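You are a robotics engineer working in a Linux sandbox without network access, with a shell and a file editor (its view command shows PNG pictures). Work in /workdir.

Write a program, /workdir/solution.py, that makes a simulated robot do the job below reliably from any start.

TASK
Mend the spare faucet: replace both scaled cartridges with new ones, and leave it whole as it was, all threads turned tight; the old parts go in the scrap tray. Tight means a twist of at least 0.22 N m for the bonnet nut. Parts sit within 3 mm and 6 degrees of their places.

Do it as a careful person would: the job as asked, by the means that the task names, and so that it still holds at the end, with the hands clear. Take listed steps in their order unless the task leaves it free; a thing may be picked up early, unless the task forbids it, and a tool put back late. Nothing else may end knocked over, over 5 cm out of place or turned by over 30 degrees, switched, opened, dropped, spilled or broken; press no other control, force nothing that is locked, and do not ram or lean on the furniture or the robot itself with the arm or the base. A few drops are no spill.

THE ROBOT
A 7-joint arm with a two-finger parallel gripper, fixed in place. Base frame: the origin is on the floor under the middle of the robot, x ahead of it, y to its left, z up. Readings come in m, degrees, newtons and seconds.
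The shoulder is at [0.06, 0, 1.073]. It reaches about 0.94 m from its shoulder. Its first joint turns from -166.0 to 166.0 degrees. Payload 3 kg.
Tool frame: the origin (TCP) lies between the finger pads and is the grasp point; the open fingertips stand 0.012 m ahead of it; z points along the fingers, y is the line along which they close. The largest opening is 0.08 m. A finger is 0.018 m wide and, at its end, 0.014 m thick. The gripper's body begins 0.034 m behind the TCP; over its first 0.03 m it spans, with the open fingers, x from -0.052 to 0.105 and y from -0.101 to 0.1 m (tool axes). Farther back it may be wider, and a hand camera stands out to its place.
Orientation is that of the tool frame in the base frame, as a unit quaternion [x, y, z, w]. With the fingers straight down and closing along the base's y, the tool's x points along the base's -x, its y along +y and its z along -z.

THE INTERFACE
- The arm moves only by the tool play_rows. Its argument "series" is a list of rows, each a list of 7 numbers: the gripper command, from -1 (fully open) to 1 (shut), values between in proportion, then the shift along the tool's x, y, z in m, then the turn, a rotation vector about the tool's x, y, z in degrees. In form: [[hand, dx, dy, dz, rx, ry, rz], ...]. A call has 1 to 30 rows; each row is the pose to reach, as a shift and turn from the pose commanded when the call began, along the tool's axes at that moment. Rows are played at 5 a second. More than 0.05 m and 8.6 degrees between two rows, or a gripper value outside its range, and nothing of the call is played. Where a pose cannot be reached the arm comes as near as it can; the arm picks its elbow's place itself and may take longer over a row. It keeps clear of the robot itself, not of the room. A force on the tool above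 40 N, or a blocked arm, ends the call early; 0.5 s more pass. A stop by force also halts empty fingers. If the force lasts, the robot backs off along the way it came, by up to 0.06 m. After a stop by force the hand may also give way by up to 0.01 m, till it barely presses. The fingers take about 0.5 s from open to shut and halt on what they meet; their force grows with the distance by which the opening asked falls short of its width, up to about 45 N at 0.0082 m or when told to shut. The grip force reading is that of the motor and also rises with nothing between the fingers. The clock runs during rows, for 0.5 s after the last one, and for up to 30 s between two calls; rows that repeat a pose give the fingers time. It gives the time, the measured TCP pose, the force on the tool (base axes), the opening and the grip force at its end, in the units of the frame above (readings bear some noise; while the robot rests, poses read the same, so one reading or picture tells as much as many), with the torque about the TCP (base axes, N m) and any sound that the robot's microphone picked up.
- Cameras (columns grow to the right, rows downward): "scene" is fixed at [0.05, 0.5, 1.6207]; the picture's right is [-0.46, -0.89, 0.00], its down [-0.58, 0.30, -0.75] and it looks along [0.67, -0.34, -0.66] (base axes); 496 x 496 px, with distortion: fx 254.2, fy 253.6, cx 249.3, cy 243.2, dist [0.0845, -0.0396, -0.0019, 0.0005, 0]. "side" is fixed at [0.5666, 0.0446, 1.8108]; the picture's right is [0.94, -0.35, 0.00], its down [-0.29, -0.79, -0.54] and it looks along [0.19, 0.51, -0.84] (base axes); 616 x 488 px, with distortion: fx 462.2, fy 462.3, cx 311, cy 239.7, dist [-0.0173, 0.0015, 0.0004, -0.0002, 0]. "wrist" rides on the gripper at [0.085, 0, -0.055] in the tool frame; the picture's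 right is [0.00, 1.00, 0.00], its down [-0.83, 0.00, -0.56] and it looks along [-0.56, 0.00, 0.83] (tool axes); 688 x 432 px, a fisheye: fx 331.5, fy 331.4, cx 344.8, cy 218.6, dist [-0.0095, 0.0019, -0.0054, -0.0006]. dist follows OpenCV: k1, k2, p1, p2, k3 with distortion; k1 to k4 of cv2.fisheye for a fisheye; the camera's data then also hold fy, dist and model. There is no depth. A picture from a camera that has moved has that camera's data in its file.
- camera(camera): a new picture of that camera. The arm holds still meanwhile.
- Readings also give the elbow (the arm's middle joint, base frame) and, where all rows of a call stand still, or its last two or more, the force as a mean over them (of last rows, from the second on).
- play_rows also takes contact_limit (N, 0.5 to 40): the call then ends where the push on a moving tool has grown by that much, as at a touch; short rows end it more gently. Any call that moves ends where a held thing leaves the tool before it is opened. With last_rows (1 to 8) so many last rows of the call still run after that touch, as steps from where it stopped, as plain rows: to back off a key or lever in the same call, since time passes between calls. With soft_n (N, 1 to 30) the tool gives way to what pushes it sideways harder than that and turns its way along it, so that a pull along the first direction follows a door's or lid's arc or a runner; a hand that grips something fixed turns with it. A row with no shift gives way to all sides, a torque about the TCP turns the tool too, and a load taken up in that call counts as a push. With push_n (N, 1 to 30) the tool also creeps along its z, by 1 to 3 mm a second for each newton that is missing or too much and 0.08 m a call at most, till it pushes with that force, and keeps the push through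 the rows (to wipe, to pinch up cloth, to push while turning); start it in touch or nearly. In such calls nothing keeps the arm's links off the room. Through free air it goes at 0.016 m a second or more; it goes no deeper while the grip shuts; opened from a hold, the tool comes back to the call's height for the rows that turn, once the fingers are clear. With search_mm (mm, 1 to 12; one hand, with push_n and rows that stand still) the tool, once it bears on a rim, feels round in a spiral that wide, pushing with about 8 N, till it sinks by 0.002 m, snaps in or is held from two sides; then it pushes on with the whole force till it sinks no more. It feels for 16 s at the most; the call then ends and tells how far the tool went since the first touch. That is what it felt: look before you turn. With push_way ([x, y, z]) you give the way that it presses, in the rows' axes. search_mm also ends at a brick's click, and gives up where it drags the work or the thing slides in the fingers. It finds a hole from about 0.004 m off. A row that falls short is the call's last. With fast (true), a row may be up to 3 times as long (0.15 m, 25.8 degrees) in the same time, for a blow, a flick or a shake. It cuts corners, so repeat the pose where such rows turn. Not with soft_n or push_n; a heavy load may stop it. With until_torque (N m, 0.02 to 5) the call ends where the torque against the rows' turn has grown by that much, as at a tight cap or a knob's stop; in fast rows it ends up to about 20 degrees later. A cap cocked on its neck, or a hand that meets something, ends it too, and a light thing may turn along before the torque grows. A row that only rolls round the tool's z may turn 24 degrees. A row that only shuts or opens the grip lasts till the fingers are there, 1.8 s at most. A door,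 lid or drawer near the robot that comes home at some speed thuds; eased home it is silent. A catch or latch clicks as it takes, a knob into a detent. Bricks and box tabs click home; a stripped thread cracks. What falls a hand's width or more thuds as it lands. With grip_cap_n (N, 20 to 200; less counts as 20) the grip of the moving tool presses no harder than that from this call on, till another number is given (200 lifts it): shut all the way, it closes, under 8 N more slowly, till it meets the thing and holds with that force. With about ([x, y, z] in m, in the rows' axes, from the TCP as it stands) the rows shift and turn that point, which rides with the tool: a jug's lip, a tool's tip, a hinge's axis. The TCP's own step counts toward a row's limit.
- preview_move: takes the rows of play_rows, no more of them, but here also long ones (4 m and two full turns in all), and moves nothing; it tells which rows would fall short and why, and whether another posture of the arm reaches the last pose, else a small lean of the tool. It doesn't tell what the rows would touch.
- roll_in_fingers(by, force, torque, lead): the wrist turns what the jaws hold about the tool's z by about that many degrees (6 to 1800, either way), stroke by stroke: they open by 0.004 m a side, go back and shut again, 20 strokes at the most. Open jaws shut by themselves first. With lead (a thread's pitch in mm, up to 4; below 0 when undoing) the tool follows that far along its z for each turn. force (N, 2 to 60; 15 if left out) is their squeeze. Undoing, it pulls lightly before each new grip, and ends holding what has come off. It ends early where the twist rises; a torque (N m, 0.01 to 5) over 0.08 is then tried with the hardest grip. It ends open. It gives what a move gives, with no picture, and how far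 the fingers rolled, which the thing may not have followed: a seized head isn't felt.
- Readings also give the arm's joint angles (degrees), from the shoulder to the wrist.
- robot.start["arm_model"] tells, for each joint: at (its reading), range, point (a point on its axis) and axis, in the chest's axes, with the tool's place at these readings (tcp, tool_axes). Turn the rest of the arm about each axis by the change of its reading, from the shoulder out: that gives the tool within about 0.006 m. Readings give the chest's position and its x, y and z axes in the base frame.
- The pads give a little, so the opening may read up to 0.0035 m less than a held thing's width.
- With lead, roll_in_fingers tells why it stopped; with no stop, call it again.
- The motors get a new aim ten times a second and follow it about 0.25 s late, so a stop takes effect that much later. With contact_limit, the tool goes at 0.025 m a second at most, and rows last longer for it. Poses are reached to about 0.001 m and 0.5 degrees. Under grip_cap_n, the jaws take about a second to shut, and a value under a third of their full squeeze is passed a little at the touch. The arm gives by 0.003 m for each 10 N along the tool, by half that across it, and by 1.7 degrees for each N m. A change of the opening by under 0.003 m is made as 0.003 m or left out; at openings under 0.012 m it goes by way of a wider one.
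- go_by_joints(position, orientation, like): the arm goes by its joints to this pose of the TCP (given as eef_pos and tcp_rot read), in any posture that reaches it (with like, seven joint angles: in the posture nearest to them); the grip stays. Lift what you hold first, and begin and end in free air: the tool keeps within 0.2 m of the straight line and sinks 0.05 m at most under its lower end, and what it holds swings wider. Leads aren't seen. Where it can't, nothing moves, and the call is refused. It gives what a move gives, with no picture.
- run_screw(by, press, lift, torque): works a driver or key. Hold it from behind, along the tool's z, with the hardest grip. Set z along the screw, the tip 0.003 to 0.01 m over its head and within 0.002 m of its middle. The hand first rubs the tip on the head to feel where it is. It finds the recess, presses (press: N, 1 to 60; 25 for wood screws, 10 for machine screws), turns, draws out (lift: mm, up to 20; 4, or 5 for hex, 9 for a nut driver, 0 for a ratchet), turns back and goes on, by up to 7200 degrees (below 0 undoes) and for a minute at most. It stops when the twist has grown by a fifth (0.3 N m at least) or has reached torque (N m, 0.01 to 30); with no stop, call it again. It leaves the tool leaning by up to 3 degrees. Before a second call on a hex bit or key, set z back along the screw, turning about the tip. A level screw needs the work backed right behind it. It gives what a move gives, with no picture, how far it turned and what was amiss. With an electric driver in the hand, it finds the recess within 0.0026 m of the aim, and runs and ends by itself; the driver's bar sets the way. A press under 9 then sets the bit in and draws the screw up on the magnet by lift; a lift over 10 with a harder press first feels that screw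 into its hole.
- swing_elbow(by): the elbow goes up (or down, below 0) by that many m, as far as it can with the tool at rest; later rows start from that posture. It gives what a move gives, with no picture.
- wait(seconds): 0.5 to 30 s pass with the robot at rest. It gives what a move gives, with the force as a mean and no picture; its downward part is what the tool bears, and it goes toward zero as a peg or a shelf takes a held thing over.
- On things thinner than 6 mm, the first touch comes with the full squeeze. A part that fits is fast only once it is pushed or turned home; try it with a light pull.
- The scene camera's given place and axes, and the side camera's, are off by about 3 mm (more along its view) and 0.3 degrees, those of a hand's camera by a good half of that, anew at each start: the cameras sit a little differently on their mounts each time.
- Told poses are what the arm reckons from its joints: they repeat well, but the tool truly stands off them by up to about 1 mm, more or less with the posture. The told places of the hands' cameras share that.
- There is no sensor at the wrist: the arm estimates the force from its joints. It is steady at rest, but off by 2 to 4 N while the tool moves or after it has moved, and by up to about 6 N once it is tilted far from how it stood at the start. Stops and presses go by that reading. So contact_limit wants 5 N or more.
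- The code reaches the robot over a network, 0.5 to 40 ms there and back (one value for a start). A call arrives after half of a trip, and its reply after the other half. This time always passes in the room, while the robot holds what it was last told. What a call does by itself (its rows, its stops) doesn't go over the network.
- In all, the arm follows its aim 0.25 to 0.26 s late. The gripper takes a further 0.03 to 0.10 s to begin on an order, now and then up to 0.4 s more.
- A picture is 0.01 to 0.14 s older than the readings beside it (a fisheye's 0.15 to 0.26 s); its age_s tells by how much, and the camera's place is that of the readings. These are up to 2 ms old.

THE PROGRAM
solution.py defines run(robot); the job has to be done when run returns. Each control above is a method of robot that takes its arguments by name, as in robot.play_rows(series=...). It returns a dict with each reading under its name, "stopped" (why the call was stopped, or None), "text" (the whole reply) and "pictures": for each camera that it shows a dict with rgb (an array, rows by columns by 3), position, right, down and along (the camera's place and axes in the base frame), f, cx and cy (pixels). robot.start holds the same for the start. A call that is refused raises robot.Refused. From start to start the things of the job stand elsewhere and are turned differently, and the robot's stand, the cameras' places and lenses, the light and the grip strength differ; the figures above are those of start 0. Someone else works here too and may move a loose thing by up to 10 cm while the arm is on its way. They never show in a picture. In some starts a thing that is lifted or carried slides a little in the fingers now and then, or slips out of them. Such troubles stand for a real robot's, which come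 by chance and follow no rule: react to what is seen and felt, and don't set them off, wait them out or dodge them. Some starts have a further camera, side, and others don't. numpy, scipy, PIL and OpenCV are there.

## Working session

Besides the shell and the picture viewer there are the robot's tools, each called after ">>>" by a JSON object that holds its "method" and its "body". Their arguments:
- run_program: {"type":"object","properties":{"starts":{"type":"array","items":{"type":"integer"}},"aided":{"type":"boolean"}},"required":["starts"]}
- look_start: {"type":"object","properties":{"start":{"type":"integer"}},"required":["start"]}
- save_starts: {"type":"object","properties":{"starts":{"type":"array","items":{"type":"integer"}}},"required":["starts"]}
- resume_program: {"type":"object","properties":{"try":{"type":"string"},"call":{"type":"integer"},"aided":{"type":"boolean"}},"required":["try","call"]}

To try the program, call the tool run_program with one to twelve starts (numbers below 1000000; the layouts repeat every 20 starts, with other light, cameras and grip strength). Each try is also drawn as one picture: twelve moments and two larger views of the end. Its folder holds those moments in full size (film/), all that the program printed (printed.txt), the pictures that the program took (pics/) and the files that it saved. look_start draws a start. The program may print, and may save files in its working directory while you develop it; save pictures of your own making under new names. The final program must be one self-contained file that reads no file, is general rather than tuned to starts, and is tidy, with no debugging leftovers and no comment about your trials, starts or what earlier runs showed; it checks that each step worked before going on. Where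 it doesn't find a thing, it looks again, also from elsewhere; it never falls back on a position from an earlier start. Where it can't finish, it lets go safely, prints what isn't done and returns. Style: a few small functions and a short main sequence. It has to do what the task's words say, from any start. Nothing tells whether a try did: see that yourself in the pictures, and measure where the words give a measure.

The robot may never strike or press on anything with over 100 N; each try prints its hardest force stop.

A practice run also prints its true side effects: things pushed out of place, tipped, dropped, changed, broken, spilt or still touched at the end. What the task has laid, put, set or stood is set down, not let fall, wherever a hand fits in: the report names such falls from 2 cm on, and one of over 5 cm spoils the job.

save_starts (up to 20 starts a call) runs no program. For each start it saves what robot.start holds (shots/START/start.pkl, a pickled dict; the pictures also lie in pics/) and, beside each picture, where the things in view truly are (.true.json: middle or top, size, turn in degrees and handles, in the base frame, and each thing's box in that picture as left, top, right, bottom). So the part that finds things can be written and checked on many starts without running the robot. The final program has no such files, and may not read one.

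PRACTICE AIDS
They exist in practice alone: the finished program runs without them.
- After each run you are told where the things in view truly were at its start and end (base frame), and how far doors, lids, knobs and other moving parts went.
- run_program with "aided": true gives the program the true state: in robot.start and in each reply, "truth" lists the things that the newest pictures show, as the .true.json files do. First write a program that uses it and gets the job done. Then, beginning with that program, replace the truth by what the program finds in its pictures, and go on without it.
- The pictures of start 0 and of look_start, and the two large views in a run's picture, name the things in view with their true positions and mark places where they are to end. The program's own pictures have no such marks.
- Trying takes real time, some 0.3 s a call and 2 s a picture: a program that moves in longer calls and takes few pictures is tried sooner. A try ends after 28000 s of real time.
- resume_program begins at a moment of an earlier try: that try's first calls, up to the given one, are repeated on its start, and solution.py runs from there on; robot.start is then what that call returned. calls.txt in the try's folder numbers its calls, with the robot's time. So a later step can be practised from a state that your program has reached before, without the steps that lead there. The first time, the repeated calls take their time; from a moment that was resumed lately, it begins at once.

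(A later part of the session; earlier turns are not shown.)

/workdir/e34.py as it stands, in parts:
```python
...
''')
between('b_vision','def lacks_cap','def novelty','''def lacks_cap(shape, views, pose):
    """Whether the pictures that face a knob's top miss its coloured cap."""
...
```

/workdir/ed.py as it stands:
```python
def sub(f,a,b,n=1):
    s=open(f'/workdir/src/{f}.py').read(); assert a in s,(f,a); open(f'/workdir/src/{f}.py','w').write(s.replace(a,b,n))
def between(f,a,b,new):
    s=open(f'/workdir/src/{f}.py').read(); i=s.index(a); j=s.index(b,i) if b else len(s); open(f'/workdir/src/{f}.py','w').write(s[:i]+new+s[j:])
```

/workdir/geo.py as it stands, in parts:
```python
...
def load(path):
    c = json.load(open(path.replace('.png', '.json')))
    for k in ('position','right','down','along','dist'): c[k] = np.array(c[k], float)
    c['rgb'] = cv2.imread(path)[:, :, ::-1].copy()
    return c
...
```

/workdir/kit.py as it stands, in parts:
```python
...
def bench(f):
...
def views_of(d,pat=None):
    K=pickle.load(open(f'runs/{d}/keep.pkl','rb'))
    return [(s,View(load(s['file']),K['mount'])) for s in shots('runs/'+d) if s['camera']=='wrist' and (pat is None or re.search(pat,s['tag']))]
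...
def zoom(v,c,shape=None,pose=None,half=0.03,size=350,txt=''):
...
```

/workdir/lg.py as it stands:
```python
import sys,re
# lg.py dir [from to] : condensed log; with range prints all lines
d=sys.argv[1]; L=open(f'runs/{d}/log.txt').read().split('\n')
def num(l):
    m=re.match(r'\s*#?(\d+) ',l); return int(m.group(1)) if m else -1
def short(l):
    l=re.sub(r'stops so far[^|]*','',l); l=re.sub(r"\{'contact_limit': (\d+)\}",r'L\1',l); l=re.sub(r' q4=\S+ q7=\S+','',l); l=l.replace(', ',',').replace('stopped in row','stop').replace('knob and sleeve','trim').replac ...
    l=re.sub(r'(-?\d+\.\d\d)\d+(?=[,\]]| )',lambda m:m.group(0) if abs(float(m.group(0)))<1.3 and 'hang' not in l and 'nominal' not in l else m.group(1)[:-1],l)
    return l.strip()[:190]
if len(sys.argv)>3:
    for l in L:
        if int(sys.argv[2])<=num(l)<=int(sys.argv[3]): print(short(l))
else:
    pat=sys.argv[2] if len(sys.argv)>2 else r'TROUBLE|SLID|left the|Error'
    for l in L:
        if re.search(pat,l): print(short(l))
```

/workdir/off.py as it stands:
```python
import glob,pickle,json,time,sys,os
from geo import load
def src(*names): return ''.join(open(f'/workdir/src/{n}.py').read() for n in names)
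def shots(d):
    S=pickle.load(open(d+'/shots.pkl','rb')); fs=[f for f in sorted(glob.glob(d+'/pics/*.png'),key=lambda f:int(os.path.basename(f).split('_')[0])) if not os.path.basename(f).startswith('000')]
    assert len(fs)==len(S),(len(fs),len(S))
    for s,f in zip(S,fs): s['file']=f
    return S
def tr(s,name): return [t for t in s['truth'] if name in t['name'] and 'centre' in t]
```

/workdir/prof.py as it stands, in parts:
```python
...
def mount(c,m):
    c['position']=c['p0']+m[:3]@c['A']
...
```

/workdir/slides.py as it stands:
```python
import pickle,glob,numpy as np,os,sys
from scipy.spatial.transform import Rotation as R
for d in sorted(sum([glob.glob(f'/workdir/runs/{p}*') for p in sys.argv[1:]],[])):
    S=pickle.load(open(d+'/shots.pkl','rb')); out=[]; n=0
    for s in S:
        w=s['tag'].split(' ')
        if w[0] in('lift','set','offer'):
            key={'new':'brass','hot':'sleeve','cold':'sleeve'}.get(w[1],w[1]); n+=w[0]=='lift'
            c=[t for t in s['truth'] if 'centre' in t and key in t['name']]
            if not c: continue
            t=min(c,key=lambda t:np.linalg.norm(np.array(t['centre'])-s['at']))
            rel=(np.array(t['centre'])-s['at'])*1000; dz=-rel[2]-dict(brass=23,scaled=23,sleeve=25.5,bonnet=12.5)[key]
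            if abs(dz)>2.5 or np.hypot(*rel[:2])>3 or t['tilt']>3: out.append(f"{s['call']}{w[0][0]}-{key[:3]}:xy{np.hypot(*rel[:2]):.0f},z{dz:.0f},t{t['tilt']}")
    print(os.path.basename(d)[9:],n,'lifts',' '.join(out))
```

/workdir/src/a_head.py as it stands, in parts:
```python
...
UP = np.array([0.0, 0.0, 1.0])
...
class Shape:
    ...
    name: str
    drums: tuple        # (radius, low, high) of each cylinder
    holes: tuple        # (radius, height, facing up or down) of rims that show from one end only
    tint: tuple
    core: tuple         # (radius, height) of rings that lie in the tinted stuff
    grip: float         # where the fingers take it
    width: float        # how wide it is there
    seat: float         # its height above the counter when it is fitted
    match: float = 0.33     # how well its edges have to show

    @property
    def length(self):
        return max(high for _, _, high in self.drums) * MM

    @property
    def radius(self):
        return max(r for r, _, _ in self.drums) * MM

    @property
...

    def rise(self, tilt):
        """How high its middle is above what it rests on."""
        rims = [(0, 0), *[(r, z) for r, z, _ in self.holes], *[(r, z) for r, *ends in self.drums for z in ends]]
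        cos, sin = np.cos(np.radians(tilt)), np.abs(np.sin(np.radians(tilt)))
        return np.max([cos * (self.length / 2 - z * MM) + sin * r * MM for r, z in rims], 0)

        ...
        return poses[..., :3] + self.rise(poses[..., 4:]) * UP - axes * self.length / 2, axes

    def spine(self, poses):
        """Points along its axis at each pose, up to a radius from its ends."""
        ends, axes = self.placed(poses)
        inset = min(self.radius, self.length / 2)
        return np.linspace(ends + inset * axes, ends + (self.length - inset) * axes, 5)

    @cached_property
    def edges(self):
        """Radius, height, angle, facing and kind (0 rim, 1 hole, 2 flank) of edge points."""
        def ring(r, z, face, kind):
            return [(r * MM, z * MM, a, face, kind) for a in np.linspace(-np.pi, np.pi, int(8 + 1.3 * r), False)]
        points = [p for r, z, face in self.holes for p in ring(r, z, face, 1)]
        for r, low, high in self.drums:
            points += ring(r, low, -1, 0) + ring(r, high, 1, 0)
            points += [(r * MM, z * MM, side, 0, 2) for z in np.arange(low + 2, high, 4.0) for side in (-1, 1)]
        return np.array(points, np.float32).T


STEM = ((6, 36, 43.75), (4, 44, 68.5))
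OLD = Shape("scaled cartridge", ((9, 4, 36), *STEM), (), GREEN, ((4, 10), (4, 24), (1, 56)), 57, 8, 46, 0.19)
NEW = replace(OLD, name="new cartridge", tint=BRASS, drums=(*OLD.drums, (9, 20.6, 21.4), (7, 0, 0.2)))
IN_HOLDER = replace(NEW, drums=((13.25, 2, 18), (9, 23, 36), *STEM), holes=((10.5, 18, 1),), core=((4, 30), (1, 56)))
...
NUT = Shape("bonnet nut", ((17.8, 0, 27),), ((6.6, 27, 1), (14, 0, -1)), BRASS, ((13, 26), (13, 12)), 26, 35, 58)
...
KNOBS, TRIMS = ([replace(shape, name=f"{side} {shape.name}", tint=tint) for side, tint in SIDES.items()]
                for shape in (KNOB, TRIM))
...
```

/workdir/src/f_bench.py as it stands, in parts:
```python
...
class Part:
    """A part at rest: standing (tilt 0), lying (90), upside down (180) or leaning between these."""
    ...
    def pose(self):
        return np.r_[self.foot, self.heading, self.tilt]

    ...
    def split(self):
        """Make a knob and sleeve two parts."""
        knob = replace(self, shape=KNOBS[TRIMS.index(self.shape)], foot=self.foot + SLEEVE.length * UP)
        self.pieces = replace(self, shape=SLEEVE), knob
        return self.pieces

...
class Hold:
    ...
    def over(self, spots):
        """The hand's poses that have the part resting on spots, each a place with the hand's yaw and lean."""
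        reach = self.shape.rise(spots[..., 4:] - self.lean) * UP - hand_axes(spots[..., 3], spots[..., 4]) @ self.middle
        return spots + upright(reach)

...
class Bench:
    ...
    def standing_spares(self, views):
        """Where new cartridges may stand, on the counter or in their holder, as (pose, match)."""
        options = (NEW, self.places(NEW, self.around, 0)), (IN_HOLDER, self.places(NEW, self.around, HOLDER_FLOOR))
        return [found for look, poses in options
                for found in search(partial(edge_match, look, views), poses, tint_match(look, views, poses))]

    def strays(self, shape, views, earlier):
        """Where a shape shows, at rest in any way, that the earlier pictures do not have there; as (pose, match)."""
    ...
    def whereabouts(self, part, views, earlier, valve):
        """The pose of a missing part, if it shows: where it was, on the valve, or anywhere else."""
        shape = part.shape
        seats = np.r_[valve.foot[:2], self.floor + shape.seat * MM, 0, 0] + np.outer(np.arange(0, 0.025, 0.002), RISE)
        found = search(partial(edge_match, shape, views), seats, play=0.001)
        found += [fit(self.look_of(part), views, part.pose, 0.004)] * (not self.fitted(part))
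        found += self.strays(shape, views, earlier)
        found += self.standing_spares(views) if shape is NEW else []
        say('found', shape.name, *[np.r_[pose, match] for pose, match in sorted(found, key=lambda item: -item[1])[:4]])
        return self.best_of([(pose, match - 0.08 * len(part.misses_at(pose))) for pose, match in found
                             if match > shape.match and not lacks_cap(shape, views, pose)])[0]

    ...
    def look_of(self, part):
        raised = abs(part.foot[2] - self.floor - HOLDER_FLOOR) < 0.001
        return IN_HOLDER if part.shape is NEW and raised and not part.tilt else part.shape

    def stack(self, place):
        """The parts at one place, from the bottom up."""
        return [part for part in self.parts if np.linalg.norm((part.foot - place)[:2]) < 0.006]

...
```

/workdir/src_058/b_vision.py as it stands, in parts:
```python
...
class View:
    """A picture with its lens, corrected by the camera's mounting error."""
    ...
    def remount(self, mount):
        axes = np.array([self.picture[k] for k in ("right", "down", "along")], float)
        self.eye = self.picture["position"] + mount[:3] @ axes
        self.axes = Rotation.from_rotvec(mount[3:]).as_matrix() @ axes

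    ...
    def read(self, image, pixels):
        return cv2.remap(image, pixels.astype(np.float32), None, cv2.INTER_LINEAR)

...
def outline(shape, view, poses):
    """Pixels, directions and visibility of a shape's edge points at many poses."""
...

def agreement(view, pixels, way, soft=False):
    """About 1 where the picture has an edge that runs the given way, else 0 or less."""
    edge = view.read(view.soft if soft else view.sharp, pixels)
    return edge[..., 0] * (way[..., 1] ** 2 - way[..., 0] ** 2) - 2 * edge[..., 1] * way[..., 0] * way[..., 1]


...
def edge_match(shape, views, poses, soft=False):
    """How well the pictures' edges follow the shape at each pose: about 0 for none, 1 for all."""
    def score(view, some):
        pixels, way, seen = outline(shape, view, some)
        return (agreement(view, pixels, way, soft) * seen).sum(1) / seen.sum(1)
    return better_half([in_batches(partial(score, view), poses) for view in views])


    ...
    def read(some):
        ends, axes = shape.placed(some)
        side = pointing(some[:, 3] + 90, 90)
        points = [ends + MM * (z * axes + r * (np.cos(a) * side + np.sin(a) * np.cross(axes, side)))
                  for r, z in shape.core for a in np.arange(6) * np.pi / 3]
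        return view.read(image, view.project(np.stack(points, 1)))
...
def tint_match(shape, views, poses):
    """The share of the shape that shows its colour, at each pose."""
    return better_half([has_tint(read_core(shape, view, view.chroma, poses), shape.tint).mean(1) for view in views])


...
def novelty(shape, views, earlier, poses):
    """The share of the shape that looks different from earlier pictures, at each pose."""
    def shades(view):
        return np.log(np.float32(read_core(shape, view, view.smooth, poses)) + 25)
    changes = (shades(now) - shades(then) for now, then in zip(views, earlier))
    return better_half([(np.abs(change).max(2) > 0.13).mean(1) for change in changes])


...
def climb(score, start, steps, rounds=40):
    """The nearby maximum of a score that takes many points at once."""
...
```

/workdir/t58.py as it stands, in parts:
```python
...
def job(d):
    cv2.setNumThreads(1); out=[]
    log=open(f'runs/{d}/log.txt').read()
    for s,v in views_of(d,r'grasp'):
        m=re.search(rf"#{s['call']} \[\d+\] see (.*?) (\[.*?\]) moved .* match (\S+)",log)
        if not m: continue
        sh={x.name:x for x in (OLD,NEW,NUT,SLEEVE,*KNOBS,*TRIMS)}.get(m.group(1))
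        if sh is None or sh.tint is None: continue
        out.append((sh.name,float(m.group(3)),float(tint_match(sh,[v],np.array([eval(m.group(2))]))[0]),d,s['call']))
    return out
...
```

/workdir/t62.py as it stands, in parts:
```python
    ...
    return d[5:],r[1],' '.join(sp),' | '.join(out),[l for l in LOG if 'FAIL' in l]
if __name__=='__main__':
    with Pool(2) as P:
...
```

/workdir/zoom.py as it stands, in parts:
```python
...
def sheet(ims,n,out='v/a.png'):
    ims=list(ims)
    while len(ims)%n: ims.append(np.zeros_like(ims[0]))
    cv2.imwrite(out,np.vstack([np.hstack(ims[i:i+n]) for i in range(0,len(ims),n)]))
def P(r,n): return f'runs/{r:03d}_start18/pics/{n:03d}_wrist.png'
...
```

```bash
cd /workdir; for s in 7 9 11 15 18; do echo "== $s"; python3 lg.py 062_start$s 'TROUBLE|DROPPED|found|GAVE|SHIFTED (new|sca)|drag \[' | cut -c1-150; done
```

```text
== 7
#114 [210] DROPPED tray [0.5918,0.3773,1.0639]
#114 [210] TROUBLE tray the part slipped out of the fingers
#141 [239] found scaled [0.5931,0.3763,0.9229,0.0,0.0,0.4398] [0.748,0.3625,0.8609,351.75,90.0,0.2004] [0.6332,0.382,0.8917,75.75,90.0,0.1444] [0.6235
#165 [300] SHIFTED scaled scrap
#177 [322] DROPPED offer new [0.5734,0.3941,1.0021]
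#177 [322] TROUBLE offer new the part slipped out of the fingers
#204 [351] found new [0.5185,0.1453,0.8665,13.5,90.0,0.2604] [0.5082,0.4028,0.8519,0.0,0.0,0.2577] [0.5082,0.403,0.8594,0.0,0.0,0.2412] [0.5924,0.3772
#207 [378] TROUBLE grasp new the new is not where it should be
#234 [405] found new [0.5184,0.145,0.8665,12.5,90.0,0.2721] [0.5085,0.403,0.8493,0.0,0.0,0.2471] [0.5187,0.1412,0.8658,4.5,90.0,0.2385] [0.508,0.403,0
#238 [434] TROUBLE grasp new the new is not where it should be
#265 [462] found new [0.5086,0.4029,0.8493,0.0,0.0,0.265] [0.5085,0.4028,0.8497,0.0,0.0,0.2585] [0.5185,0.145,0.8662,13.5,90.0,0.2535] [0.508,0.403,0.
#271 [493] TROUBLE grasp new the fingers missed the new
#298 [522] found new [0.5187,0.1412,0.8643,6.75,90.0,0.2552] [0.5082,0.403,0.8515,0.0,0.0,0.2546] [0.508,0.4033,0.8594,0.0,0.0,0.2467] [0.593,0.3773,0
#309 [566] TROUBLE grasp new the new is not where it should be
#336 [594] found new [0.7037,0.1788,0.8594,0.0,0.0,0.5192] [0.5195,0.1412,0.8639,6.75,90.0,0.2691] [0.5087,0.4028,0.8497,0.0,0.0,0.2577] [0.508,0.403,
#339 [619] TROUBLE grasp new the new is not where it should be
#339 [619] GAVE UP new push_on
== 9
#114 [206] DROPPED tray [0.5287,0.2836,1.0611]
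#114 [206] TROUBLE tray the part slipped out of the fingers
#141 [234] found scaled [0.5433,0.4418,0.9252,0.0,0.0,0.1179]
#166 [263] found scaled [0.538,0.4438,0.9048,0.0,0.0,0.1221] [0.8735,0.373,0.8767,275.25,90.0,0.1051] [0.5423,0.4436,0.9242,0.0,0.0,0.0959] [0.8755,0.
#166 [263] TROUBLE recover the scaled is nowhere to be seen
#193 [297] found scaled [0.5425,0.4428,0.9247,0.0,0.0,0.1378] [0.8078,0.3688,0.8658,259.5,90.0,0.0796] [0.8038,0.3668,0.8699,161.25,90.0,0.0687] [0.79
#218 [328] found scaled [0.5398,0.4453,0.9004,0.0,0.0,0.1423] [0.8638,0.4132,0.9043,126.75,90.0,0.1078] [0.5423,0.4446,0.9229,0.0,0.0,0.0945] [0.889,0
#218 [328] TROUBLE recover the scaled is nowhere to be seen
#245 [362] found scaled [0.5438,0.4443,0.9228,0.0,0.0,0.1245] [0.7903,0.37,0.8928,66.0,90.0,0.0541] [0.7803,0.3658,0.8932,0.0,0.0,0.0479] [0.785,0.363
#270 [393] found scaled [0.5348,0.4416,0.9058,0.0,0.0,0.1193] [0.7697,0.392,0.911,0.0,90.0,0.1018] [0.542,0.4438,0.9237,0.0,0.0,0.0919] [0.7572,0.3882
#270 [393] TROUBLE recover the scaled is nowhere to be seen
#297 [426] found scaled [0.5433,0.4428,0.9243,0.0,0.0,0.1207] [0.8065,0.5145,0.9035,-1.5,90.0,0.0919] [0.813,0.5105,0.9043,82.5,90.0,0.0513] [0.8172,0
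#322 [457] found scaled [0.5425,0.4453,0.9228,0.0,0.0,0.0976] [0.8157,0.5072,0.9167,267.75,90.0,0.0951] [0.8232,0.5052,0.9178,359.25,90.0,0.0672] [0.8
#322 [457] TROUBLE recover the scaled is nowhere to be seen
#349 [491] found scaled [0.5433,0.4453,0.9224,0.0,0.0,0.1339] [0.5518,0.0447,0.877,0.0,0.0,0.0409] [0.5538,0.0412,0.8782,279.0,90.0,0.0369] [0.5505,0.
#374 [522] found scaled [0.5383,0.4443,0.9042,0.0,0.0,0.1245] [0.5418,0.4443,0.9237,0.0,0.0,0.0822] [0.8257,0.5092,0.9144,356.25,90.0,0.0647] [0.8245,
#374 [522] TROUBLE recover the scaled is nowhere to be seen
#374 [522] GAVE UP scaled scrap
#384 [544] DROPPED offer new [0.5433,0.4813,0.9945]
#384 [544] TROUBLE offer new the part slipped out of the fingers
#411 [573] found new [0.452,0.5268,0.862,354.0,90.0,0.2263] [0.5463,0.5564,0.8658,0.0,0.0,0.2243] [0.4525,0.5298,0.8594,-6.0,90.0,0.224] [0.4288,0.532
#420 [608] TROUBLE lift new the part slipped out of the fingers
#448 [639] found new [0.4418,0.5859,0.8598,0.0,0.0,0.3629] [0.4417,0.586,0.8598,0.0,0.0,0.3624] [0.429,0.5338,0.8643,172.5,90.0,0.2322] [0.5433,0.4446
#465 [690] SHIFTED new park
#469 [700] TROUBLE grasp new the new is not where it should be
#497 [732] found new [0.4526,0.529,0.8598,354.0,90.0,0.2293] [0.4285,0.5315,0.8677,172.5,90.0,0.2289] [0.4515,0.5288,0.8632,-2.25,90.0,0.2234] [0.451,
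#500 [758] TROUBLE grasp new the new is not where it should be
#527 [787] found new [0.4521,0.5277,0.8598,354.0,90.0,0.2403] [0.4518,0.5258,0.8635,354.0,90.0,0.239] [0.4285,0.5313,0.868,173.25,90.0,0.2284] [0.451,
#534 [819] TROUBLE grasp new the fingers missed the new
#561 [848] found new [0.452,0.524,0.8647,354.0,90.0,0.2304] [0.4193,0.5288,0.8613,169.5,90.0,0.2242] [0.4505,0.5298,0.8707,1.5,90.0,0.2165] [0.458,0.5
#587 [916] TROUBLE grasp new the new is not where it should be
#614 [944] found new [0.409,0.2562,0.8545,0.0,180.0,0.333] [0.409,0.256,0.844,0.0,0.0,0.2931] [0.4263,0.253,0.8605,363.75,90.0,0.2869] [0.4258,0.2557,
#622 [983] TROUBLE grasp new the fingers missed the new
#622 [983] GAVE UP new push_on
== 11
#114 [207] DROPPED tray [0.6095,0.4041,1.0607]
#114 [207] TROUBLE tray the part slipped out of the fingers
#141 [243] found scaled [0.6093,0.4132,0.906,0.0,0.0,0.3595] [0.6018,0.4125,0.9045,0.0,180.0,0.1426] [0.6193,0.4053,0.9034,135.75,90.0,0.1049] [0.6148
#144 [262] TROUBLE grasp scaled the scaled is not where it should be
#171 [297] found scaled [0.6091,0.4131,0.9064,0.0,0.0,0.4384] [0.6093,0.413,0.906,0.0,0.0,0.3724] [0.6005,0.413,0.9071,0.0,180.0,0.1393] [0.6158,0.403
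#174 [318] TROUBLE grasp scaled the scaled is not where it should be
#201 [354] found scaled [0.6095,0.4131,0.9064,0.0,0.0,0.4304] [0.6095,0.413,0.9064,0.0,0.0,0.3597] [0.6023,0.412,0.9053,0.0,180.0,0.1587] [0.608,0.423
#204 [374] TROUBLE grasp scaled the scaled is not where it should be
#231 [410] found scaled [0.6097,0.4127,0.9064,0.0,0.0,0.4264] [0.6098,0.4127,0.906,0.0,0.0,0.3572] [0.6033,0.412,0.9019,0.0,180.0,0.1374] [0.628,0.517
#234 [430] TROUBLE grasp scaled the scaled is not where it should be
#261 [468] found scaled [0.6089,0.4134,0.9064,0.0,0.0,0.4301] [0.6093,0.413,0.9056,0.0,0.0,0.3647] [0.602,0.4122,0.9071,0.0,180.0,0.1529] [0.6093,0.42
#264 [486] TROUBLE grasp scaled the scaled is not where it should be
#264 [486] GAVE UP scaled scrap
#292 [533] DROPPED offer new [0.6285,0.5176,1.0153]
#292 [533] TROUBLE offer new the part slipped out of the fingers
#320 [573] found new [0.5285,0.6435,0.8664,0.0,0.0,0.2524] [0.7323,0.391,0.869,277.5,90.0,0.2487] [0.627,0.5167,0.922,0.0,0.0,0.2112] [0.75,0.416,0.85
#333 [615] TROUBLE grasp new the fingers missed the new
#361 [655] found new [0.7005,0.4077,0.8694,269.25,90.0,0.2375] [0.53,0.6435,0.8664,0.0,0.0,0.2148] [0.6923,0.408,0.8769,258.75,90.0,0.2101] [0.701,0.4
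#374 [699] TROUBLE grasp new the fingers did not get down to the new
#402 [739] found new [0.6953,0.4081,0.8694,255.25,90.0,0.2517] [0.6972,0.4077,0.8705,263.25,90.0,0.2486] [0.6953,0.408,0.8739,264.0,90.0,0.2463] [0.70
#449 [838] SHIFTED new push_on
#453 [847] TROUBLE grasp bonnet nut the bonnet nut is not where it should be
#481 [887] found bonnet nut [0.6962,0.4233,0.8653,0.0,0.0,0.6002] [0.6942,0.424,0.8686,0.0,180.0,0.4113] [0.6903,0.4248,0.8735,0.0,180.0,0.3902] [0.69
#488 [918] TROUBLE lift bonnet nut the part slipped out of the fingers
#516 [959] found bonnet nut [0.701,0.427,0.8626,0.0,0.0,0.7887] [0.7018,0.4272,0.8604,0.0,0.0,0.77] [0.701,0.427,0.863,0.0,180.0,0.5235] [0.6913,0.429
== 15
#116 [214] DROPPED tray [0.5816,0.3767,1.0608]
#116 [214] TROUBLE tray the part slipped out of the fingers
#143 [244] found scaled [0.5835,0.3845,0.9058,0.0,0.0,0.4224] [0.5762,0.3855,0.8931,0.0,180.0,0.2005] [0.5787,0.3943,0.9066,309.0,90.0,0.1607] [0.587,
#163 [294] SHIFTED scaled scrap
#174 [314] DROPPED offer new [0.5441,0.4978,0.9736]
#174 [314] TROUBLE offer new the part slipped out of the fingers
#201 [344] found new [0.5025,0.265,0.8707,34.5,90.0,0.2499] [0.4918,0.2397,0.8681,265.5,90.0,0.2138] [0.9375,0.2227,0.8602,0.0,0.0,0.1747] [0.5907,0.4
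#204 [373] TROUBLE grasp new the new is not where it should be
#231 [402] found new [0.5021,0.2656,0.8707,34.5,90.0,0.259] [0.5035,0.2632,0.8714,25.5,90.0,0.2529] [0.936,0.2222,0.8602,0.0,0.0,0.1788] [0.5904,0.419
#234 [430] TROUBLE grasp new the new is not where it should be
#261 [460] found new [0.5036,0.2632,0.8707,34.5,90.0,0.2538] [0.5035,0.2632,0.8711,30.0,90.0,0.2434] [0.5907,0.4191,0.9071,0.0,0.0,0.1895] [0.4987,0.2
#264 [488] TROUBLE grasp new the new is not where it should be
#291 [517] found new [0.5037,0.2631,0.8707,26.25,90.0,0.242] [0.5032,0.264,0.8726,27.75,90.0,0.2355] [0.4902,0.2392,0.8621,252.75,90.0,0.1937] [0.5909
#294 [545] TROUBLE grasp new the new is not where it should be
#321 [574] found new [0.502,0.2652,0.8707,34.25,90.0,0.2619] [0.5022,0.265,0.8703,30.75,90.0,0.2492] [0.492,0.24,0.8681,265.5,90.0,0.2077] [0.5904,0.4
#324 [602] TROUBLE grasp new the new is not where it should be
#324 [602] GAVE UP new push_on
== 18
#119 [221] DROPPED tray [0.4946,0.3164,1.0628]
#119 [221] TROUBLE tray the part slipped out of the fingers
#146 [248] found scaled [0.587,0.2713,0.8608,252.75,90.0,0.2034] [0.602,0.307,0.8552,0.0,180.0,0.1354] [0.5975,0.2805,0.8597,0.0,180.0,0.1204] [0.6075
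#175 [315] TROUBLE grasp scaled the fingers did not get down to the scaled
#203 [347] found scaled [0.5955,0.301,0.8589,76.5,90.0,0.2666] [0.5847,0.271,0.8627,251.25,90.0,0.2225] [0.5879,0.2781,0.8597,251.5,90.0,0.203] [0.595
#252 [467] TROUBLE tray the part slipped out of the fingers
#280 [498] found scaled [0.5067,0.4166,0.9208,0.0,0.0,0.0783] [0.36,0.51,0.8616,213.0,90.0,0.0746] [0.3557,0.5152,0.8631,124.5,90.0,0.0457] [0.8003,0.
#305 [531] found scaled [0.3512,0.3403,0.9064,186.0,90.0,0.1814] [0.5072,0.4154,0.9236,0.0,0.0,0.1651] [0.346,0.7165,0.8739,85.5,90.0,0.1593] [0.318,0
#305 [531] TROUBLE recover the scaled is nowhere to be seen
#332 [574] found scaled [0.5062,0.4166,0.9202,0.0,0.0,0.0804] [0.824,0.3938,0.8616,20.25,90.0,0.0436] [0.4207,0.591,0.8597,145.6,0.0,0.0433] [0.7975,0
#357 [606] found scaled [0.5072,0.4154,0.9207,0.0,0.0,0.1664] [0.351,0.34,0.9049,186.75,90.0,0.1599] [0.3368,0.6622,0.9019,84.75,90.0,0.1536] [0.3413,
#357 [606] TROUBLE recover the scaled is nowhere to be seen
#384 [650] found scaled [0.5062,0.4164,0.9211,0.0,0.0,0.0808] [0.8257,0.4883,0.9091,18.75,90.0,0.0734] [0.819,0.4865,0.9012,0.0,0.0,0.0644] [0.8212,0.
#409 [683] found scaled [0.348,0.2872,0.8657,278.25,90.0,0.1585] [0.5067,0.4166,0.9219,0.0,0.0,0.1569] [0.342,0.7235,0.8859,83.25,90.0,0.1359] [0.3395
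#409 [683] TROUBLE recover the scaled is nowhere to be seen
#409 [683] GAVE UP scaled scrap
#420 [715] DROPPED offer new [0.5654,0.4293,0.982]
#420 [715] TROUBLE offer new the part slipped out of the fingers
#447 [744] found new [0.6133,0.3983,0.8597,314.25,90.0,0.2481] [0.5059,0.4171,0.9063,0.0,0.0,0.1744] [0.591,0.4212,0.8593,134.25,90.0,0.1657] [0.5772,
#458 [794] TROUBLE set new the part slipped out of the fingers
#485 [822] found new [0.608,0.4035,0.8563,337.5,90.0,0.2724] [0.6121,0.4003,0.8597,338.5,90.0,0.2499] [0.5059,0.4164,0.9068,0.0,0.0,0.1736] [0.3605,0.
#537 [961] TROUBLE grasp new the fingers did not get down to the new
#565 [992] found new [0.6235,0.332,0.8597,125.4,90.0,0.3945] [0.6245,0.332,0.8586,125.25,90.0,0.3879] [0.6465,0.3055,0.8533,303.75,90.0,0.244] [0.589,
#573 [1030] TROUBLE grasp new the fingers did not get down to the new
#600 [1060] found new [0.6236,0.3319,0.8597,125.6,90.0,0.3936] [0.6242,0.3318,0.8589,125.25,90.0,0.386] [0.646,0.3055,0.8541,303.75,90.0,0.2515] [0.50
#606 [1094] TROUBLE grasp new the fingers did not get down to the new
#634 [1125] found new [0.6238,0.3317,0.8597,125.4,90.0,0.3687] [0.6252,0.3315,0.8578,125.25,90.0,0.3639] [0.6435,0.3058,0.8567,303.75,90.0,0.2479] [0.
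#641 [1161] TROUBLE grasp new the fingers did not get down to the new
#641 [1161] GAVE UP new push_on
```

```bash
cd /workdir; cat > t82.py <<'EOF'
from kit import *
# offline replay of the search for a dropped cartridge
def cases():
    for d in sorted(glob.glob('runs/06[2-9]*')+glob.glob('runs/07*')):
        d=d[5:]
        if not os.path.exists(f'runs/{d}/log.txt'): continue
        L=open(f'runs/{d}/log.txt').read().split('\n'); seen=[]
        S=None
        for l in L:
            m=re.match(r'\s+#(\d+) \[\d+\] found (new|scaled) ',l)
            if not m: continue
            S=S or shots('runs/'+d); n=int(m.group(1)); key={'new':'brass','scaled':'scaled'}[m.group(2)]
            W=[s for s in S if s['camera']=='wrist']; V=[s for s in W if s['call']<=n][-12:]; E=W[:12]
            if any(np.linalg.norm(np.array(a['at'])-b['at'])>0.004 for a,b in zip(V,E)): continue
            T={}
            for s in V:
                for t in s['truth']:
                    if 'centre' in t: T[(t['name'],tuple(np.round(np.array(t['centre'])/0.004).astype(int)))]=t
            T=list(T.values()); b=bench(f'runs/{d}/keep.pkl')
            standing=[np.array(p.foot) for p in b.parts if p.shape is NEW]
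            lost=[t for t in T if key in t['name'] and not any(np.linalg.norm(np.array(t['centre'])[:2]-f[:2])<0.004 for f in standing)]
            lost=[t for t in lost if t.get('tilt',0)>5] or lost
            c=np.array(lost[-1]['centre']) if lost else None
            if any(k==key and (c is None and o is None or c is not None and o is not None and np.linalg.norm(c-o)<0.004) for k,o in seen): continue
            seen.append((key,c))
            yield d,n,key,V,E,T,(lost[-1] if lost else None)
def setup(d,n,key,V,E,T,lost):
    b=bench(f'runs/{d}/keep.pkl'); valve=b.valves[1]
    b.parts=[p for p in b.parts if p is valve or p not in b.stack(valve.foot) and p.shape is not NEW]
    for t in T:
        c=np.array(t['centre'])
        if t is lost or t.get('tilt',0)>5 or min(np.linalg.norm((c-v.foot)[:2]) for v in b.valves)<0.01: continue
        sh={'bonnet nut':NUT,'trim sleeve':TRIMS[1],'brass cartridge':NEW,'scaled cartridge':OLD}.get(t['name'])
        if sh and not any(np.linalg.norm((c-p.foot)[:2])<0.005 for p in b.parts): b.parts.append(Part(sh,c-(0.022 if sh in TRIMS else sh.length/2)*UP))
    m=b.K['mount']
    return b,valve,[View(load(s['file']),m) for s in V],[View(load(s['file']),m) for s in E],Part(NEW if key=='brass' else OLD,np.r_[0.2,0.2,b.floor])
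if __name__=='__main__':
    C=list(cases()); pickle.dump(C,open('v/cases.pkl','wb'))
    for c in C:
        d,n,key,V,E,T,lost=c
        b,valve,views,earlier,part=setup(*c)
        line=f"{d} {n} {key} {lost and (lost['centre'],lost['tilt'])}"
        if lost and lost['tilt']>5:
            cen=np.array(lost['centre']); P=np.array([np.r_[cen-part.shape.rise(lost['tilt'])*UP,h,lost['tilt']] for h in range(0,360,3)])
            p,m=climb(partial(edge_match,part.shape,views),P[edge_match(part.shape,views,P).argmax()],[.001,.001,.001,3,0],3)
            line+=f" TRUE {p} m {m:.2f} e {edge_match(part.shape,earlier,p[None])[0]:.2f} tint {tint_match(part.shape,views,p[None])[0]:.2f} nov {novelty(part.shape,views,earlier,p[None])[0]:.2f} ktint {tint_match(part.shape.kernel,views,p[None]*[1,1,1,0,0])[0]:.2f} knov {novelty(part.shape.kernel,views,earlier,p[None]*[1,1,1,0,0])[0]:.2f}"
        print(line,flush=True)
EOF
time python3 t82.py
```

```text
062_start11 141 scaled ([0.609, 0.414, 0.94], 0)
062_start11 320 brass ([0.624, 0.516, 0.958], 8) TRUE [  0.624   0.515   0.923 201.75    8.   ] m 0.35 e 0.03 tint 0.85 nov 1.00 ktint 0.81 knov 1.00
062_start13 144 scaled ([0.498, 0.403, 0.869], 90) TRUE [  0.501   0.403   0.863 172.5    90.   ] m 0.35 e 0.06 tint 1.00 nov 1.00 ktint 1.00 knov 1.00
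062_start13 257 brass ([0.517, 0.55, 0.894], 0)
062_start15 143 scaled ([0.584, 0.385, 0.94], 0)
062_start15 201 brass ([0.6, 0.484, 0.869], 90) TRUE [  0.599   0.483   0.861 343.875  90.   ] m 0.22 e 0.04 tint 0.94 nov 1.00 ktint 0.82 knov 1.00
062_start18 146 scaled ([0.596, 0.303, 0.869], 90) TRUE [ 0.595  0.3    0.861 75.75  90.   ] m 0.25 e 0.04 tint 1.00 nov 1.00 ktint 1.00 knov 1.00
062_start18 280 scaled ([0.145, 0.133, 0.055], 90) TRUE [  0.148   0.136   0.042 365.25   90.   ] m 0.04 e 0.04 tint 0.00 nov 0.00 ktint 0.00 knov 0.15
062_start18 447 brass ([0.613, 0.397, 0.869], 90) TRUE [  0.613   0.398   0.86  314.25   90.   ] m 0.28 e 0.03 tint 0.93 nov 1.00 ktint 0.76 knov 0.94
062_start18 485 brass ([0.605, 0.403, 0.869], 90) TRUE [  0.606   0.403   0.858 337.875  90.   ] m 0.30 e 0.03 tint 1.00 nov 1.00 ktint 0.81 knov 1.00
062_start18 565 brass ([0.622, 0.332, 0.869], 90) TRUE [  0.624   0.332   0.859 125.25   90.   ] m 0.40 e 0.01 tint 1.00 nov 1.00 ktint 0.39 knov 0.88
062_start2 145 scaled ([0.561, 0.252, 0.869], 90) TRUE [ 0.559  0.254  0.862 70.875 90.   ] m 0.10 e 0.02 tint 0.26 nov 0.53 ktint 0.17 knov 0.64
062_start2 380 brass ([0.458, 0.641, 0.869], 90) TRUE [  0.457   0.642   0.86  329.25   90.   ] m 0.20 e 0.01 tint 0.76 nov 1.00 ktint 0.65 knov 0.99
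062_start5 144 scaled ([0.637, 0.375, 0.888], 83) TRUE [  0.638   0.377   0.878 235.125  83.   ] m 0.34 e -0.01 tint 1.00 nov 1.00 ktint 0.96 knov 1.00
062_start5 320 brass ([0.507, 0.492, 0.94], 0)
062_start7 141 scaled ([0.594, 0.377, 0.958], 1)
062_start7 204 brass ([0.531, 0.406, 0.887], 53) TRUE [ 0.53   0.404  0.864  3.375 53.   ] m 0.36 e 0.06 tint 0.96 nov 1.00 ktint 0.78 knov 1.00
062_start9 141 scaled ([0.098, 0.396, 0.009], 90) TRUE [ 0.095  0.401  0.001 91.875 90.   ] m 0.03 e 0.02 tint 0.00 nov 0.06 ktint 0.00 knov 0.06
062_start9 411 brass ([0.457, 0.545, 0.869], 90) TRUE [ 0.459  0.547  0.856 95.625 90.   ] m 0.15 e -0.00 tint 0.88 nov 1.00 ktint 0.67 knov 1.00
real	0m20.050s
user	0m19.131s
sys	0m0.551s
```

```bash
cd /workdir; cat > t83.py <<'EOF'
from t82 import *
C=pickle.load(open('v/cases.pkl','rb')); ims=[]
for c in C:
    d,n,key,V,E,T,lost=c
    if f'{d}:{n}' not in sys.argv[1:]: continue
    b,valve,views,earlier,part=setup(*c)
    cen=np.array(lost['centre']); P=np.array([np.r_[cen-part.shape.rise(lost['tilt'])*UP,h,lost['tilt']] for h in range(0,360,3)])
    p,m=climb(partial(edge_match,part.shape,views),P[edge_match(part.shape,views,P).argmax()],[.001,.001,.001,3,0],3)
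    print(np.array([edge_match(part.shape,[v],p[None])[0] for v in views]))
    ims+=[zoom(v,cen,part.shape,p,half=0.045,size=320,txt=f'{edge_match(part.shape,[v],p[None])[0]:.2f}') for v in [views[i] for i in (1,5,7,8)]]
sheet(ims,4)
EOF
python3 t83.py 062_start2:380 062_start9:411 062_start15:201
```

```text
[0.052 0.125 0.165 0.205 0.221 0.217 0.281 0.226 0.176 0.043 0.102 0.012]
[ 0.077  0.117  0.155  0.218  0.206  0.207  0.239  0.123  0.177 -0.021  0.121  0.04 ]
[ 0.122  0.092  0.137  0.136  0.074  0.106 -0.007 -0.073  0.138  0.283  0.075  0.082]
```

View /workdir/v/a.png

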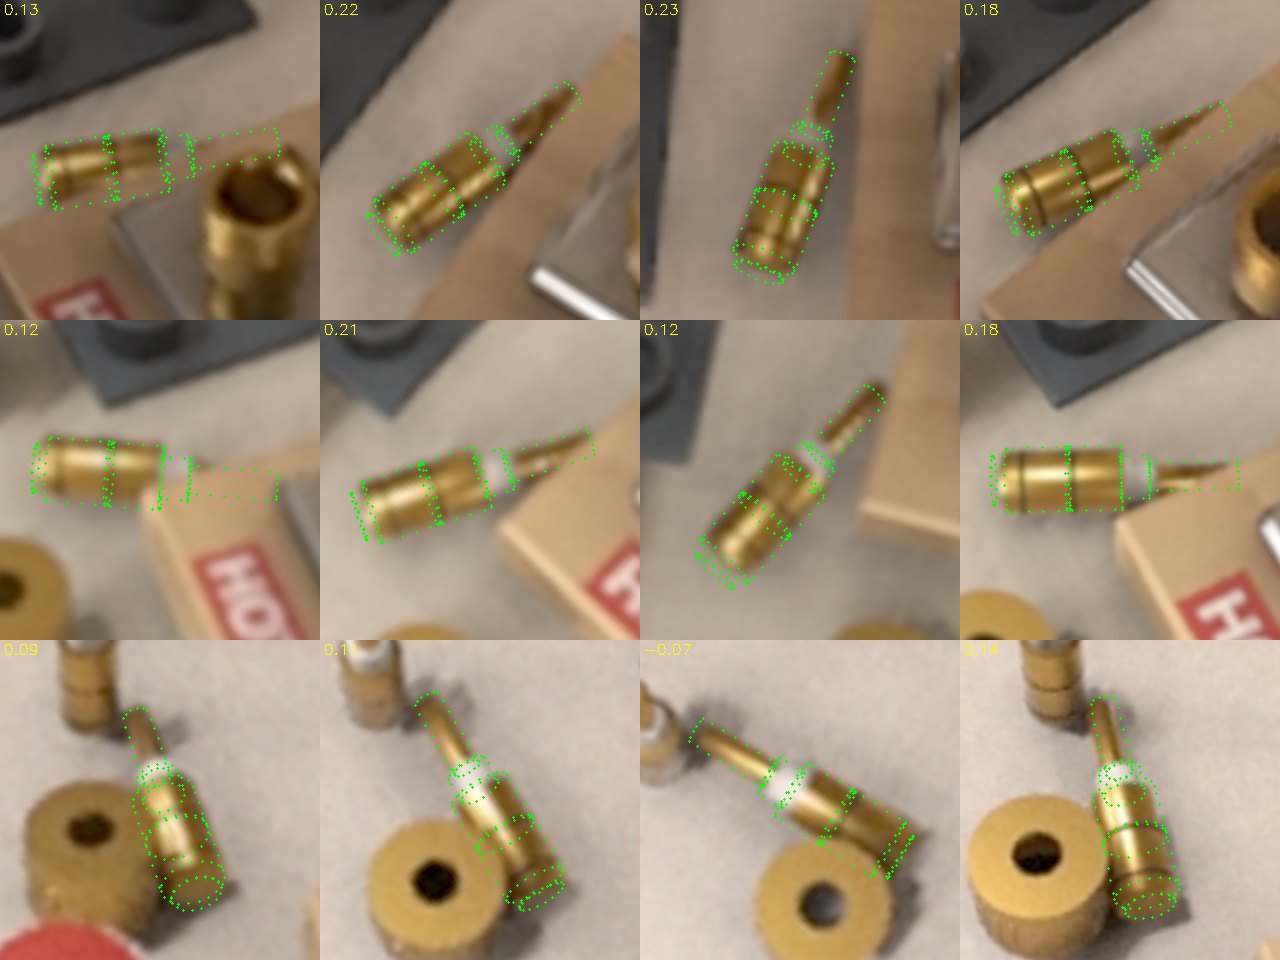

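```bash
cd /workdir; cat drops.py | head -20; for f in runs/*/log.txt; do if ! grep -q DROPPED $f; then grep -m1 "left the tool" $f | sed "s#^[0-9]* \[[0-9.]*\] \(.*\) n=.*#\1#"; fi; done | sed 's/hot \|cold //' | sort | uniq -c | sort -rn; echo; ls -d runs/0[3-5]*/log.txt | while read f; do grep -q DROPPED $f || echo $f; done | wc -l; python3 slides.py 2>/dev/null | tail -30 | cut -c1-150
```

```text
from kit import *
SH={s.name:s for s in (BOSS,OLD,NEW,NUT,*TRIMS)}
def state(i,rec):
    b=bench(f'v/bench{i}.pkl'); b.clutter=np.where(b.clutter<b.floor+0.002,b.floor,b.clutter).astype(np.float32); b.shows_tray=lambda *a:True
    b.parts=[Part(SH[n],f.copy(),yaw=y) for n,f,y in rec['others']]; b.valves=[p for p in b.parts if p.shape is BOSS]; return b
def sample(i,k,key):
    """a random rest pose of a part that fell on one of its carries"""
    R=pickle.load(open('v/states.pkl','rb')); rng=np.random.default_rng([i,k])
    recs=[r for r in R[i] if key in r['name']]; rec=recs[k%len(recs)]; b=state(i,rec); shape=SH[rec['name']]
    h=b.heights(b.parts)-b.floor; solid=(h>0.008)&~b.tray; wall=b.tray&(depth_inside(b.tray)<0.006)
    room=depth_inside(~solid&~wall); counter=cv2.morphologyEx((b.bare|b.tray|(h>0.004)).astype(np.uint8),cv2.MORPH_CLOSE,disc(0.03))>0
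    counter&=PLACES[...,0]>PLACES[b.tray][:,0].min()-0.03
    while True:
        u=rng.random(); tilt=(0 if u<.3 else 180 if u<.45 else 90) if not shape.slender else 90; heading=rng.random()*360
        p=rec['start']+(rec['end']-rec['start'])*rng.random(); p[:2]+=rng.normal(0,0.055,2); p[2]=b.floor
        ax=pointing(heading,tilt); half=max(shape.length/2-shape.radius*.6,0)*(tilt==90)
        pts=p+np.outer(np.linspace(-half,half,5),ax)
        if room[cells(pts)].min()>shape.radius and counter[cells(p)] and b.panel.distance(pts+0.02*UP).min()>0.02 and b.panel.local(p)[0]<0.03: break
    if b.tray[cells(p)]: p[2]+=0.004
    return b,Part(shape,p,heading,tilt),b.valves[rec['valve']],rec
      4 lift bonnet nut
      2 offer knob and sleeve
      2 offer bonnet nut
      1 lift new cartridge
      1 lift knob and sleeve

94
```

```bash
cd /workdir; cp -r src src_062; cat > e43.py <<'EOF'
from ed import *
sub('b_vision', '''        self.eye = self.picture["position"] + mount[:3] @ axes
''', '''        self.mount, self.eye = mount, self.picture["position"] + mount[:3] @ axes
''')
sub('b_vision', '''def agreement(view''', '''def without(view, parts):
    """The view with some parts painted over."""
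    rgb = view.rgb.copy()
    for part in parts:
        pixels = outline(part.shape, view, part.pose[None])[0][0]
        cv2.fillConvexPoly(rgb, cv2.convexHull(np.int32(pixels.round())), (128, 128, 128))
    return View({**view.picture, "rgb": rgb}, view.mount)


def agreement(view''')
sub('a_head', '''    match: float = 0.33     # how well its edges have to show
''', '''    match: float = 0.33     # how well its edges have to show
    spacing: float = 4.0    # of the edge points along its flanks
''')
sub('a_head', '''np.arange(low + 2, high, 4.0) for side in (-1, 1)]''', '''np.arange(low + 2, high, self.spacing) for side in (-1, 1)]''')
sub('a_head', '''    def rise(self, tilt):''', '''    @cached_property
    def toppled(self):
        """How it looks lying down: the gleam along a cartridge drowns its rims."""
        return replace(self, spacing=1.0) if self.slender else self

    def rise(self, tilt):''')
sub('f_bench', '''        found += self.strays(shape, views, earlier)
        found += self.standing_spares(views) if shape is NEW else []
''', '''        rest = [[without(view, self.parts) for view in some] for some in (views, earlier)]
        found += self.strays(shape.toppled, *rest)
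        found += self.standing_spares(rest[0]) if shape is NEW else []
''')
sub('f_bench', '''        return IN_HOLDER if part.shape is NEW and raised and not part.tilt else part.shape
''', '''        return part.shape.toppled if part.tilt else IN_HOLDER if part.shape is NEW and raised else part.shape
''')
EOF
PYTHONPATH=. python3 e43.py; cat > t84.py <<'EOF'
from t82 import *
C=pickle.load(open('v/cases.pkl','rb'))
for i,c in enumerate(C):
    d,n,key,V,E,T,lost=c
    if i%2!=int(sys.argv[1]): continue
    b,valve,views,earlier,part=setup(*c); LOG.clear(); t0=time.time()
    p=b.whereabouts(part,views,earlier,valve)
    err=None if p is None else np.round(np.linalg.norm(p[:3]+part.shape.rise(p[4])*UP-lost['centre'])*1000)
    print(d,n,key,lost['centre'],lost['tilt'],'ERR',err,f'{time.time()-t0:.0f}s','\n    ',re.sub(' +',' ',LOG[-1])[6:200],flush=True)
EOF
python3 t84.py 0 > /tmp/a0 & python3 t84.py 1 > /tmp/a1; wait; cat /tmp/a0 /tmp/a1
```

```text
062_start11 141 scaled [0.609, 0.414, 0.94] 0 ERR 1.0 32s 
     scaled cartridge [0.61 0.413 0.906 0. 0. 0.477] [ 0.662 0.514 0.903 80.25 90. 0.25 ] [ 0.674 0.526 0.883 78.75 90. 0.233] [ 0.692 0.538 0.859 81.75 90. 0.22 ]
062_start13 144 scaled [0.498, 0.403, 0.869] 90 ERR 4.0 35s 
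     scaled cartridge [ 0.5 0.402 0.864 173.25 90. 0.469] [ 0.53 0.399 0.864 -6.75 90. 0.356] [ 0.53 0.399 0.864 353.25 90. 0.356] [ 0.498 0.407 0.864 -6.75 90. 0.242]
062_start15 143 scaled [0.584, 0.385, 0.94] 0 ERR 1.0 34s 
     scaled cartridge [0.583 0.384 0.905 0. 0. 0.589] [ 0.578 0.388 0.91 0. 180. 0.202] [ 0.624 0.412 0.909 81.75 90. 0.144] [ 0.488 0.435 0.858 330.75 90. 0.114]
062_start18 146 scaled [0.596, 0.303, 0.869] 90 ERR 126.0 28s 
     scaled cartridge [ 0.55 0.417 0.887 82.5 90. 0.282] [ 0.595 0.301 0.862 76.5 90. 0.266] [ 0.545 0.423 0.889 261.75 90. 0.258] [ 0.54 0.411 0.904 84. 90. 0.257]
062_start18 447 brass [0.613, 0.397, 0.869] 90 ERR 1.0 55s 
     new cartridge [ 0.613 0.398 0.86 314.25 90. 0.429] [ 0.591 0.421 0.86 132.75 90. 0.271] [ 0.612 0.393 0.858 133.5 90. 0.24 ] [ 0.587 0.394 0.892 315.75 90. 0.176]
062_start18 565 brass [0.622, 0.332, 0.869] 90 ERR 3.0 57s 
     new cartridge [ 0.625 0.332 0.859 125.25 90. 0.492] [ 0.644 0.306 0.857 306. 90. 0.321] [0.506 0.417 0.907 0. 0. 0.179] [ 0.551 0.392 0.888 276.75 90. 0.15 ]
062_start2 380 brass [0.458, 0.641, 0.869] 90 ERR 1.0 55s 
     new cartridge [ 0.458 0.642 0.86 329.25 90. 0.336] [ 0.824 0.509 0.864 -0.75 90. 0.296] [ 0.829 0.509 0.857 188.25 90. 0.253] [ 0.811 0.562 0.864 10.5 90. 0.249]
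062_start5 320 brass [0.507, 0.492, 0.94] 0 ERR 1.0 44s 
     new cartridge [0.507 0.492 0.906 0. 0. 0.415] [0.521 0.474 0.907 0. 0. 0.193] [ 0.559 0.473 0.897 81. 90. 0.193] [ 0.554 0.478 0.899 259.5 90. 0.175]
062_start7 204 brass [0.531, 0.406, 0.887] 53 ERR 23.0 42s 
     new cartridge [0.508 0.403 0.85 0. 0. 0.303] [ 0.532 0.408 0.867 15. 90. 0.262] [0.508 0.403 0.859 0. 0. 0.241] [0.592 0.377 0.906 0. 0. 0.205]
062_start9 411 brass [0.457, 0.545, 0.869] 90 ERR 150.0 54s 
     new cartridge [0.543 0.445 0.906 0. 0. 0.212] [ 0.584 0.455 0.89 90.75 90. 0.205] [ 0.584 0.423 0.887 264. 90. 0.164] [0.46 0.513 0.86 0. 0. 0.154]
062_start11 320 brass [0.624, 0.516, 0.958] 8 ERR 4.0 55s 
     new cartridge [0.627 0.517 0.922 0. 0. 0.211] [ 0.674 0.527 0.884 80.25 90. 0.187] [ 0.694 0.533 0.853 79.5 90. 0.155] [ 0.661 0.513 0.906 83.25 90. 0.152]
062_start13 257 brass [0.517, 0.55, 0.894] 0 ERR 3.0 45s 
     new cartridge [0.518 0.55 0.857 0. 0. 0.324] [0.517 0.55 0.86 0. 0. 0.272] [0.608 0.534 0.907 0. 0. 0.171] [ 0.514 0.547 0.861 0. 180. 0.165]
062_start15 201 brass [0.6, 0.484, 0.869] 90 ERR 2.0 49s 
     new cartridge [ 0.599 0.483 0.862 342.75 90. 0.305] [ 0.599 0.483 0.862 -17.25 90. 0.305] [0.938 0.223 0.86 0. 0. 0.175] [0.59 0.419 0.907 0. 0. 0.173]
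062_start18 280 scaled [0.145, 0.133, 0.055] 90 ERR 985.0 27s 
     scaled cartridge [ 0.538 0.41 0.906 86.25 90. 0.227] [ 0.545 0.389 0.888 261. 90. 0.209] [ 0.55 0.415 0.886 84.75 90. 0.198] [ 0.546 0.391 0.894 82.5 90. 0.155]
062_start18 485 brass [0.605, 0.403, 0.869] 90 ERR 3.0 57s 
     new cartridge [ 0.608 0.403 0.858 337.5 90. 0.426] [ 0.608 0.403 0.858 -22.5 90. 0.426] [ 0.592 0.4 0.874 337.5 90. 0.259] [ 0.584 0.412 0.858 159. 90. 0.254]
062_start2 145 scaled [0.561, 0.252, 0.869] 90 ERR 316.0 31s 
     scaled cartridge [ 0.529 0.564 0.898 83.25 90. 0.254] [ 0.538 0.571 0.887 78.75 90. 0.223] [ 0.534 0.578 0.889 258. 90. 0.21 ] [ 0.455 0.697 0.859 339.75 90. 0.167]
062_start5 144 scaled [0.637, 0.375, 0.888] 83 ERR 33.0 34s 
     scaled cartridge [ 0.656 0.402 0.877 60.75 90. 0.291] [ 0.554 0.467 0.903 81. 90. 0.252] [ 0.651 0.384 0.873 242.25 90. 0.224] [ 0.552 0.476 0.9 261. 90. 0.196]
062_start7 141 scaled [0.594, 0.377, 0.958] 1 ERR 1.0 31s 
     scaled cartridge [0.593 0.376 0.923 0. 0. 0.44 ] [ 0.636 0.387 0.888 76.5 90. 0.195] [ 0.622 0.352 0.902 256.5 90. 0.193] [ 0.63 0.379 0.898 78. 90. 0.187]
062_start9 141 scaled [0.098, 0.396, 0.009] 90 ERR 1025.0 27s 
     scaled cartridge [ 0.576 0.44 0.906 89.25 90. 0.307] [ 0.583 0.447 0.892 87.75 90. 0.288] [ 0.575 0.418 0.905 264.75 90. 0.246] [ 0.581 0.453 0.888 268.5 90. 0.214]
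```

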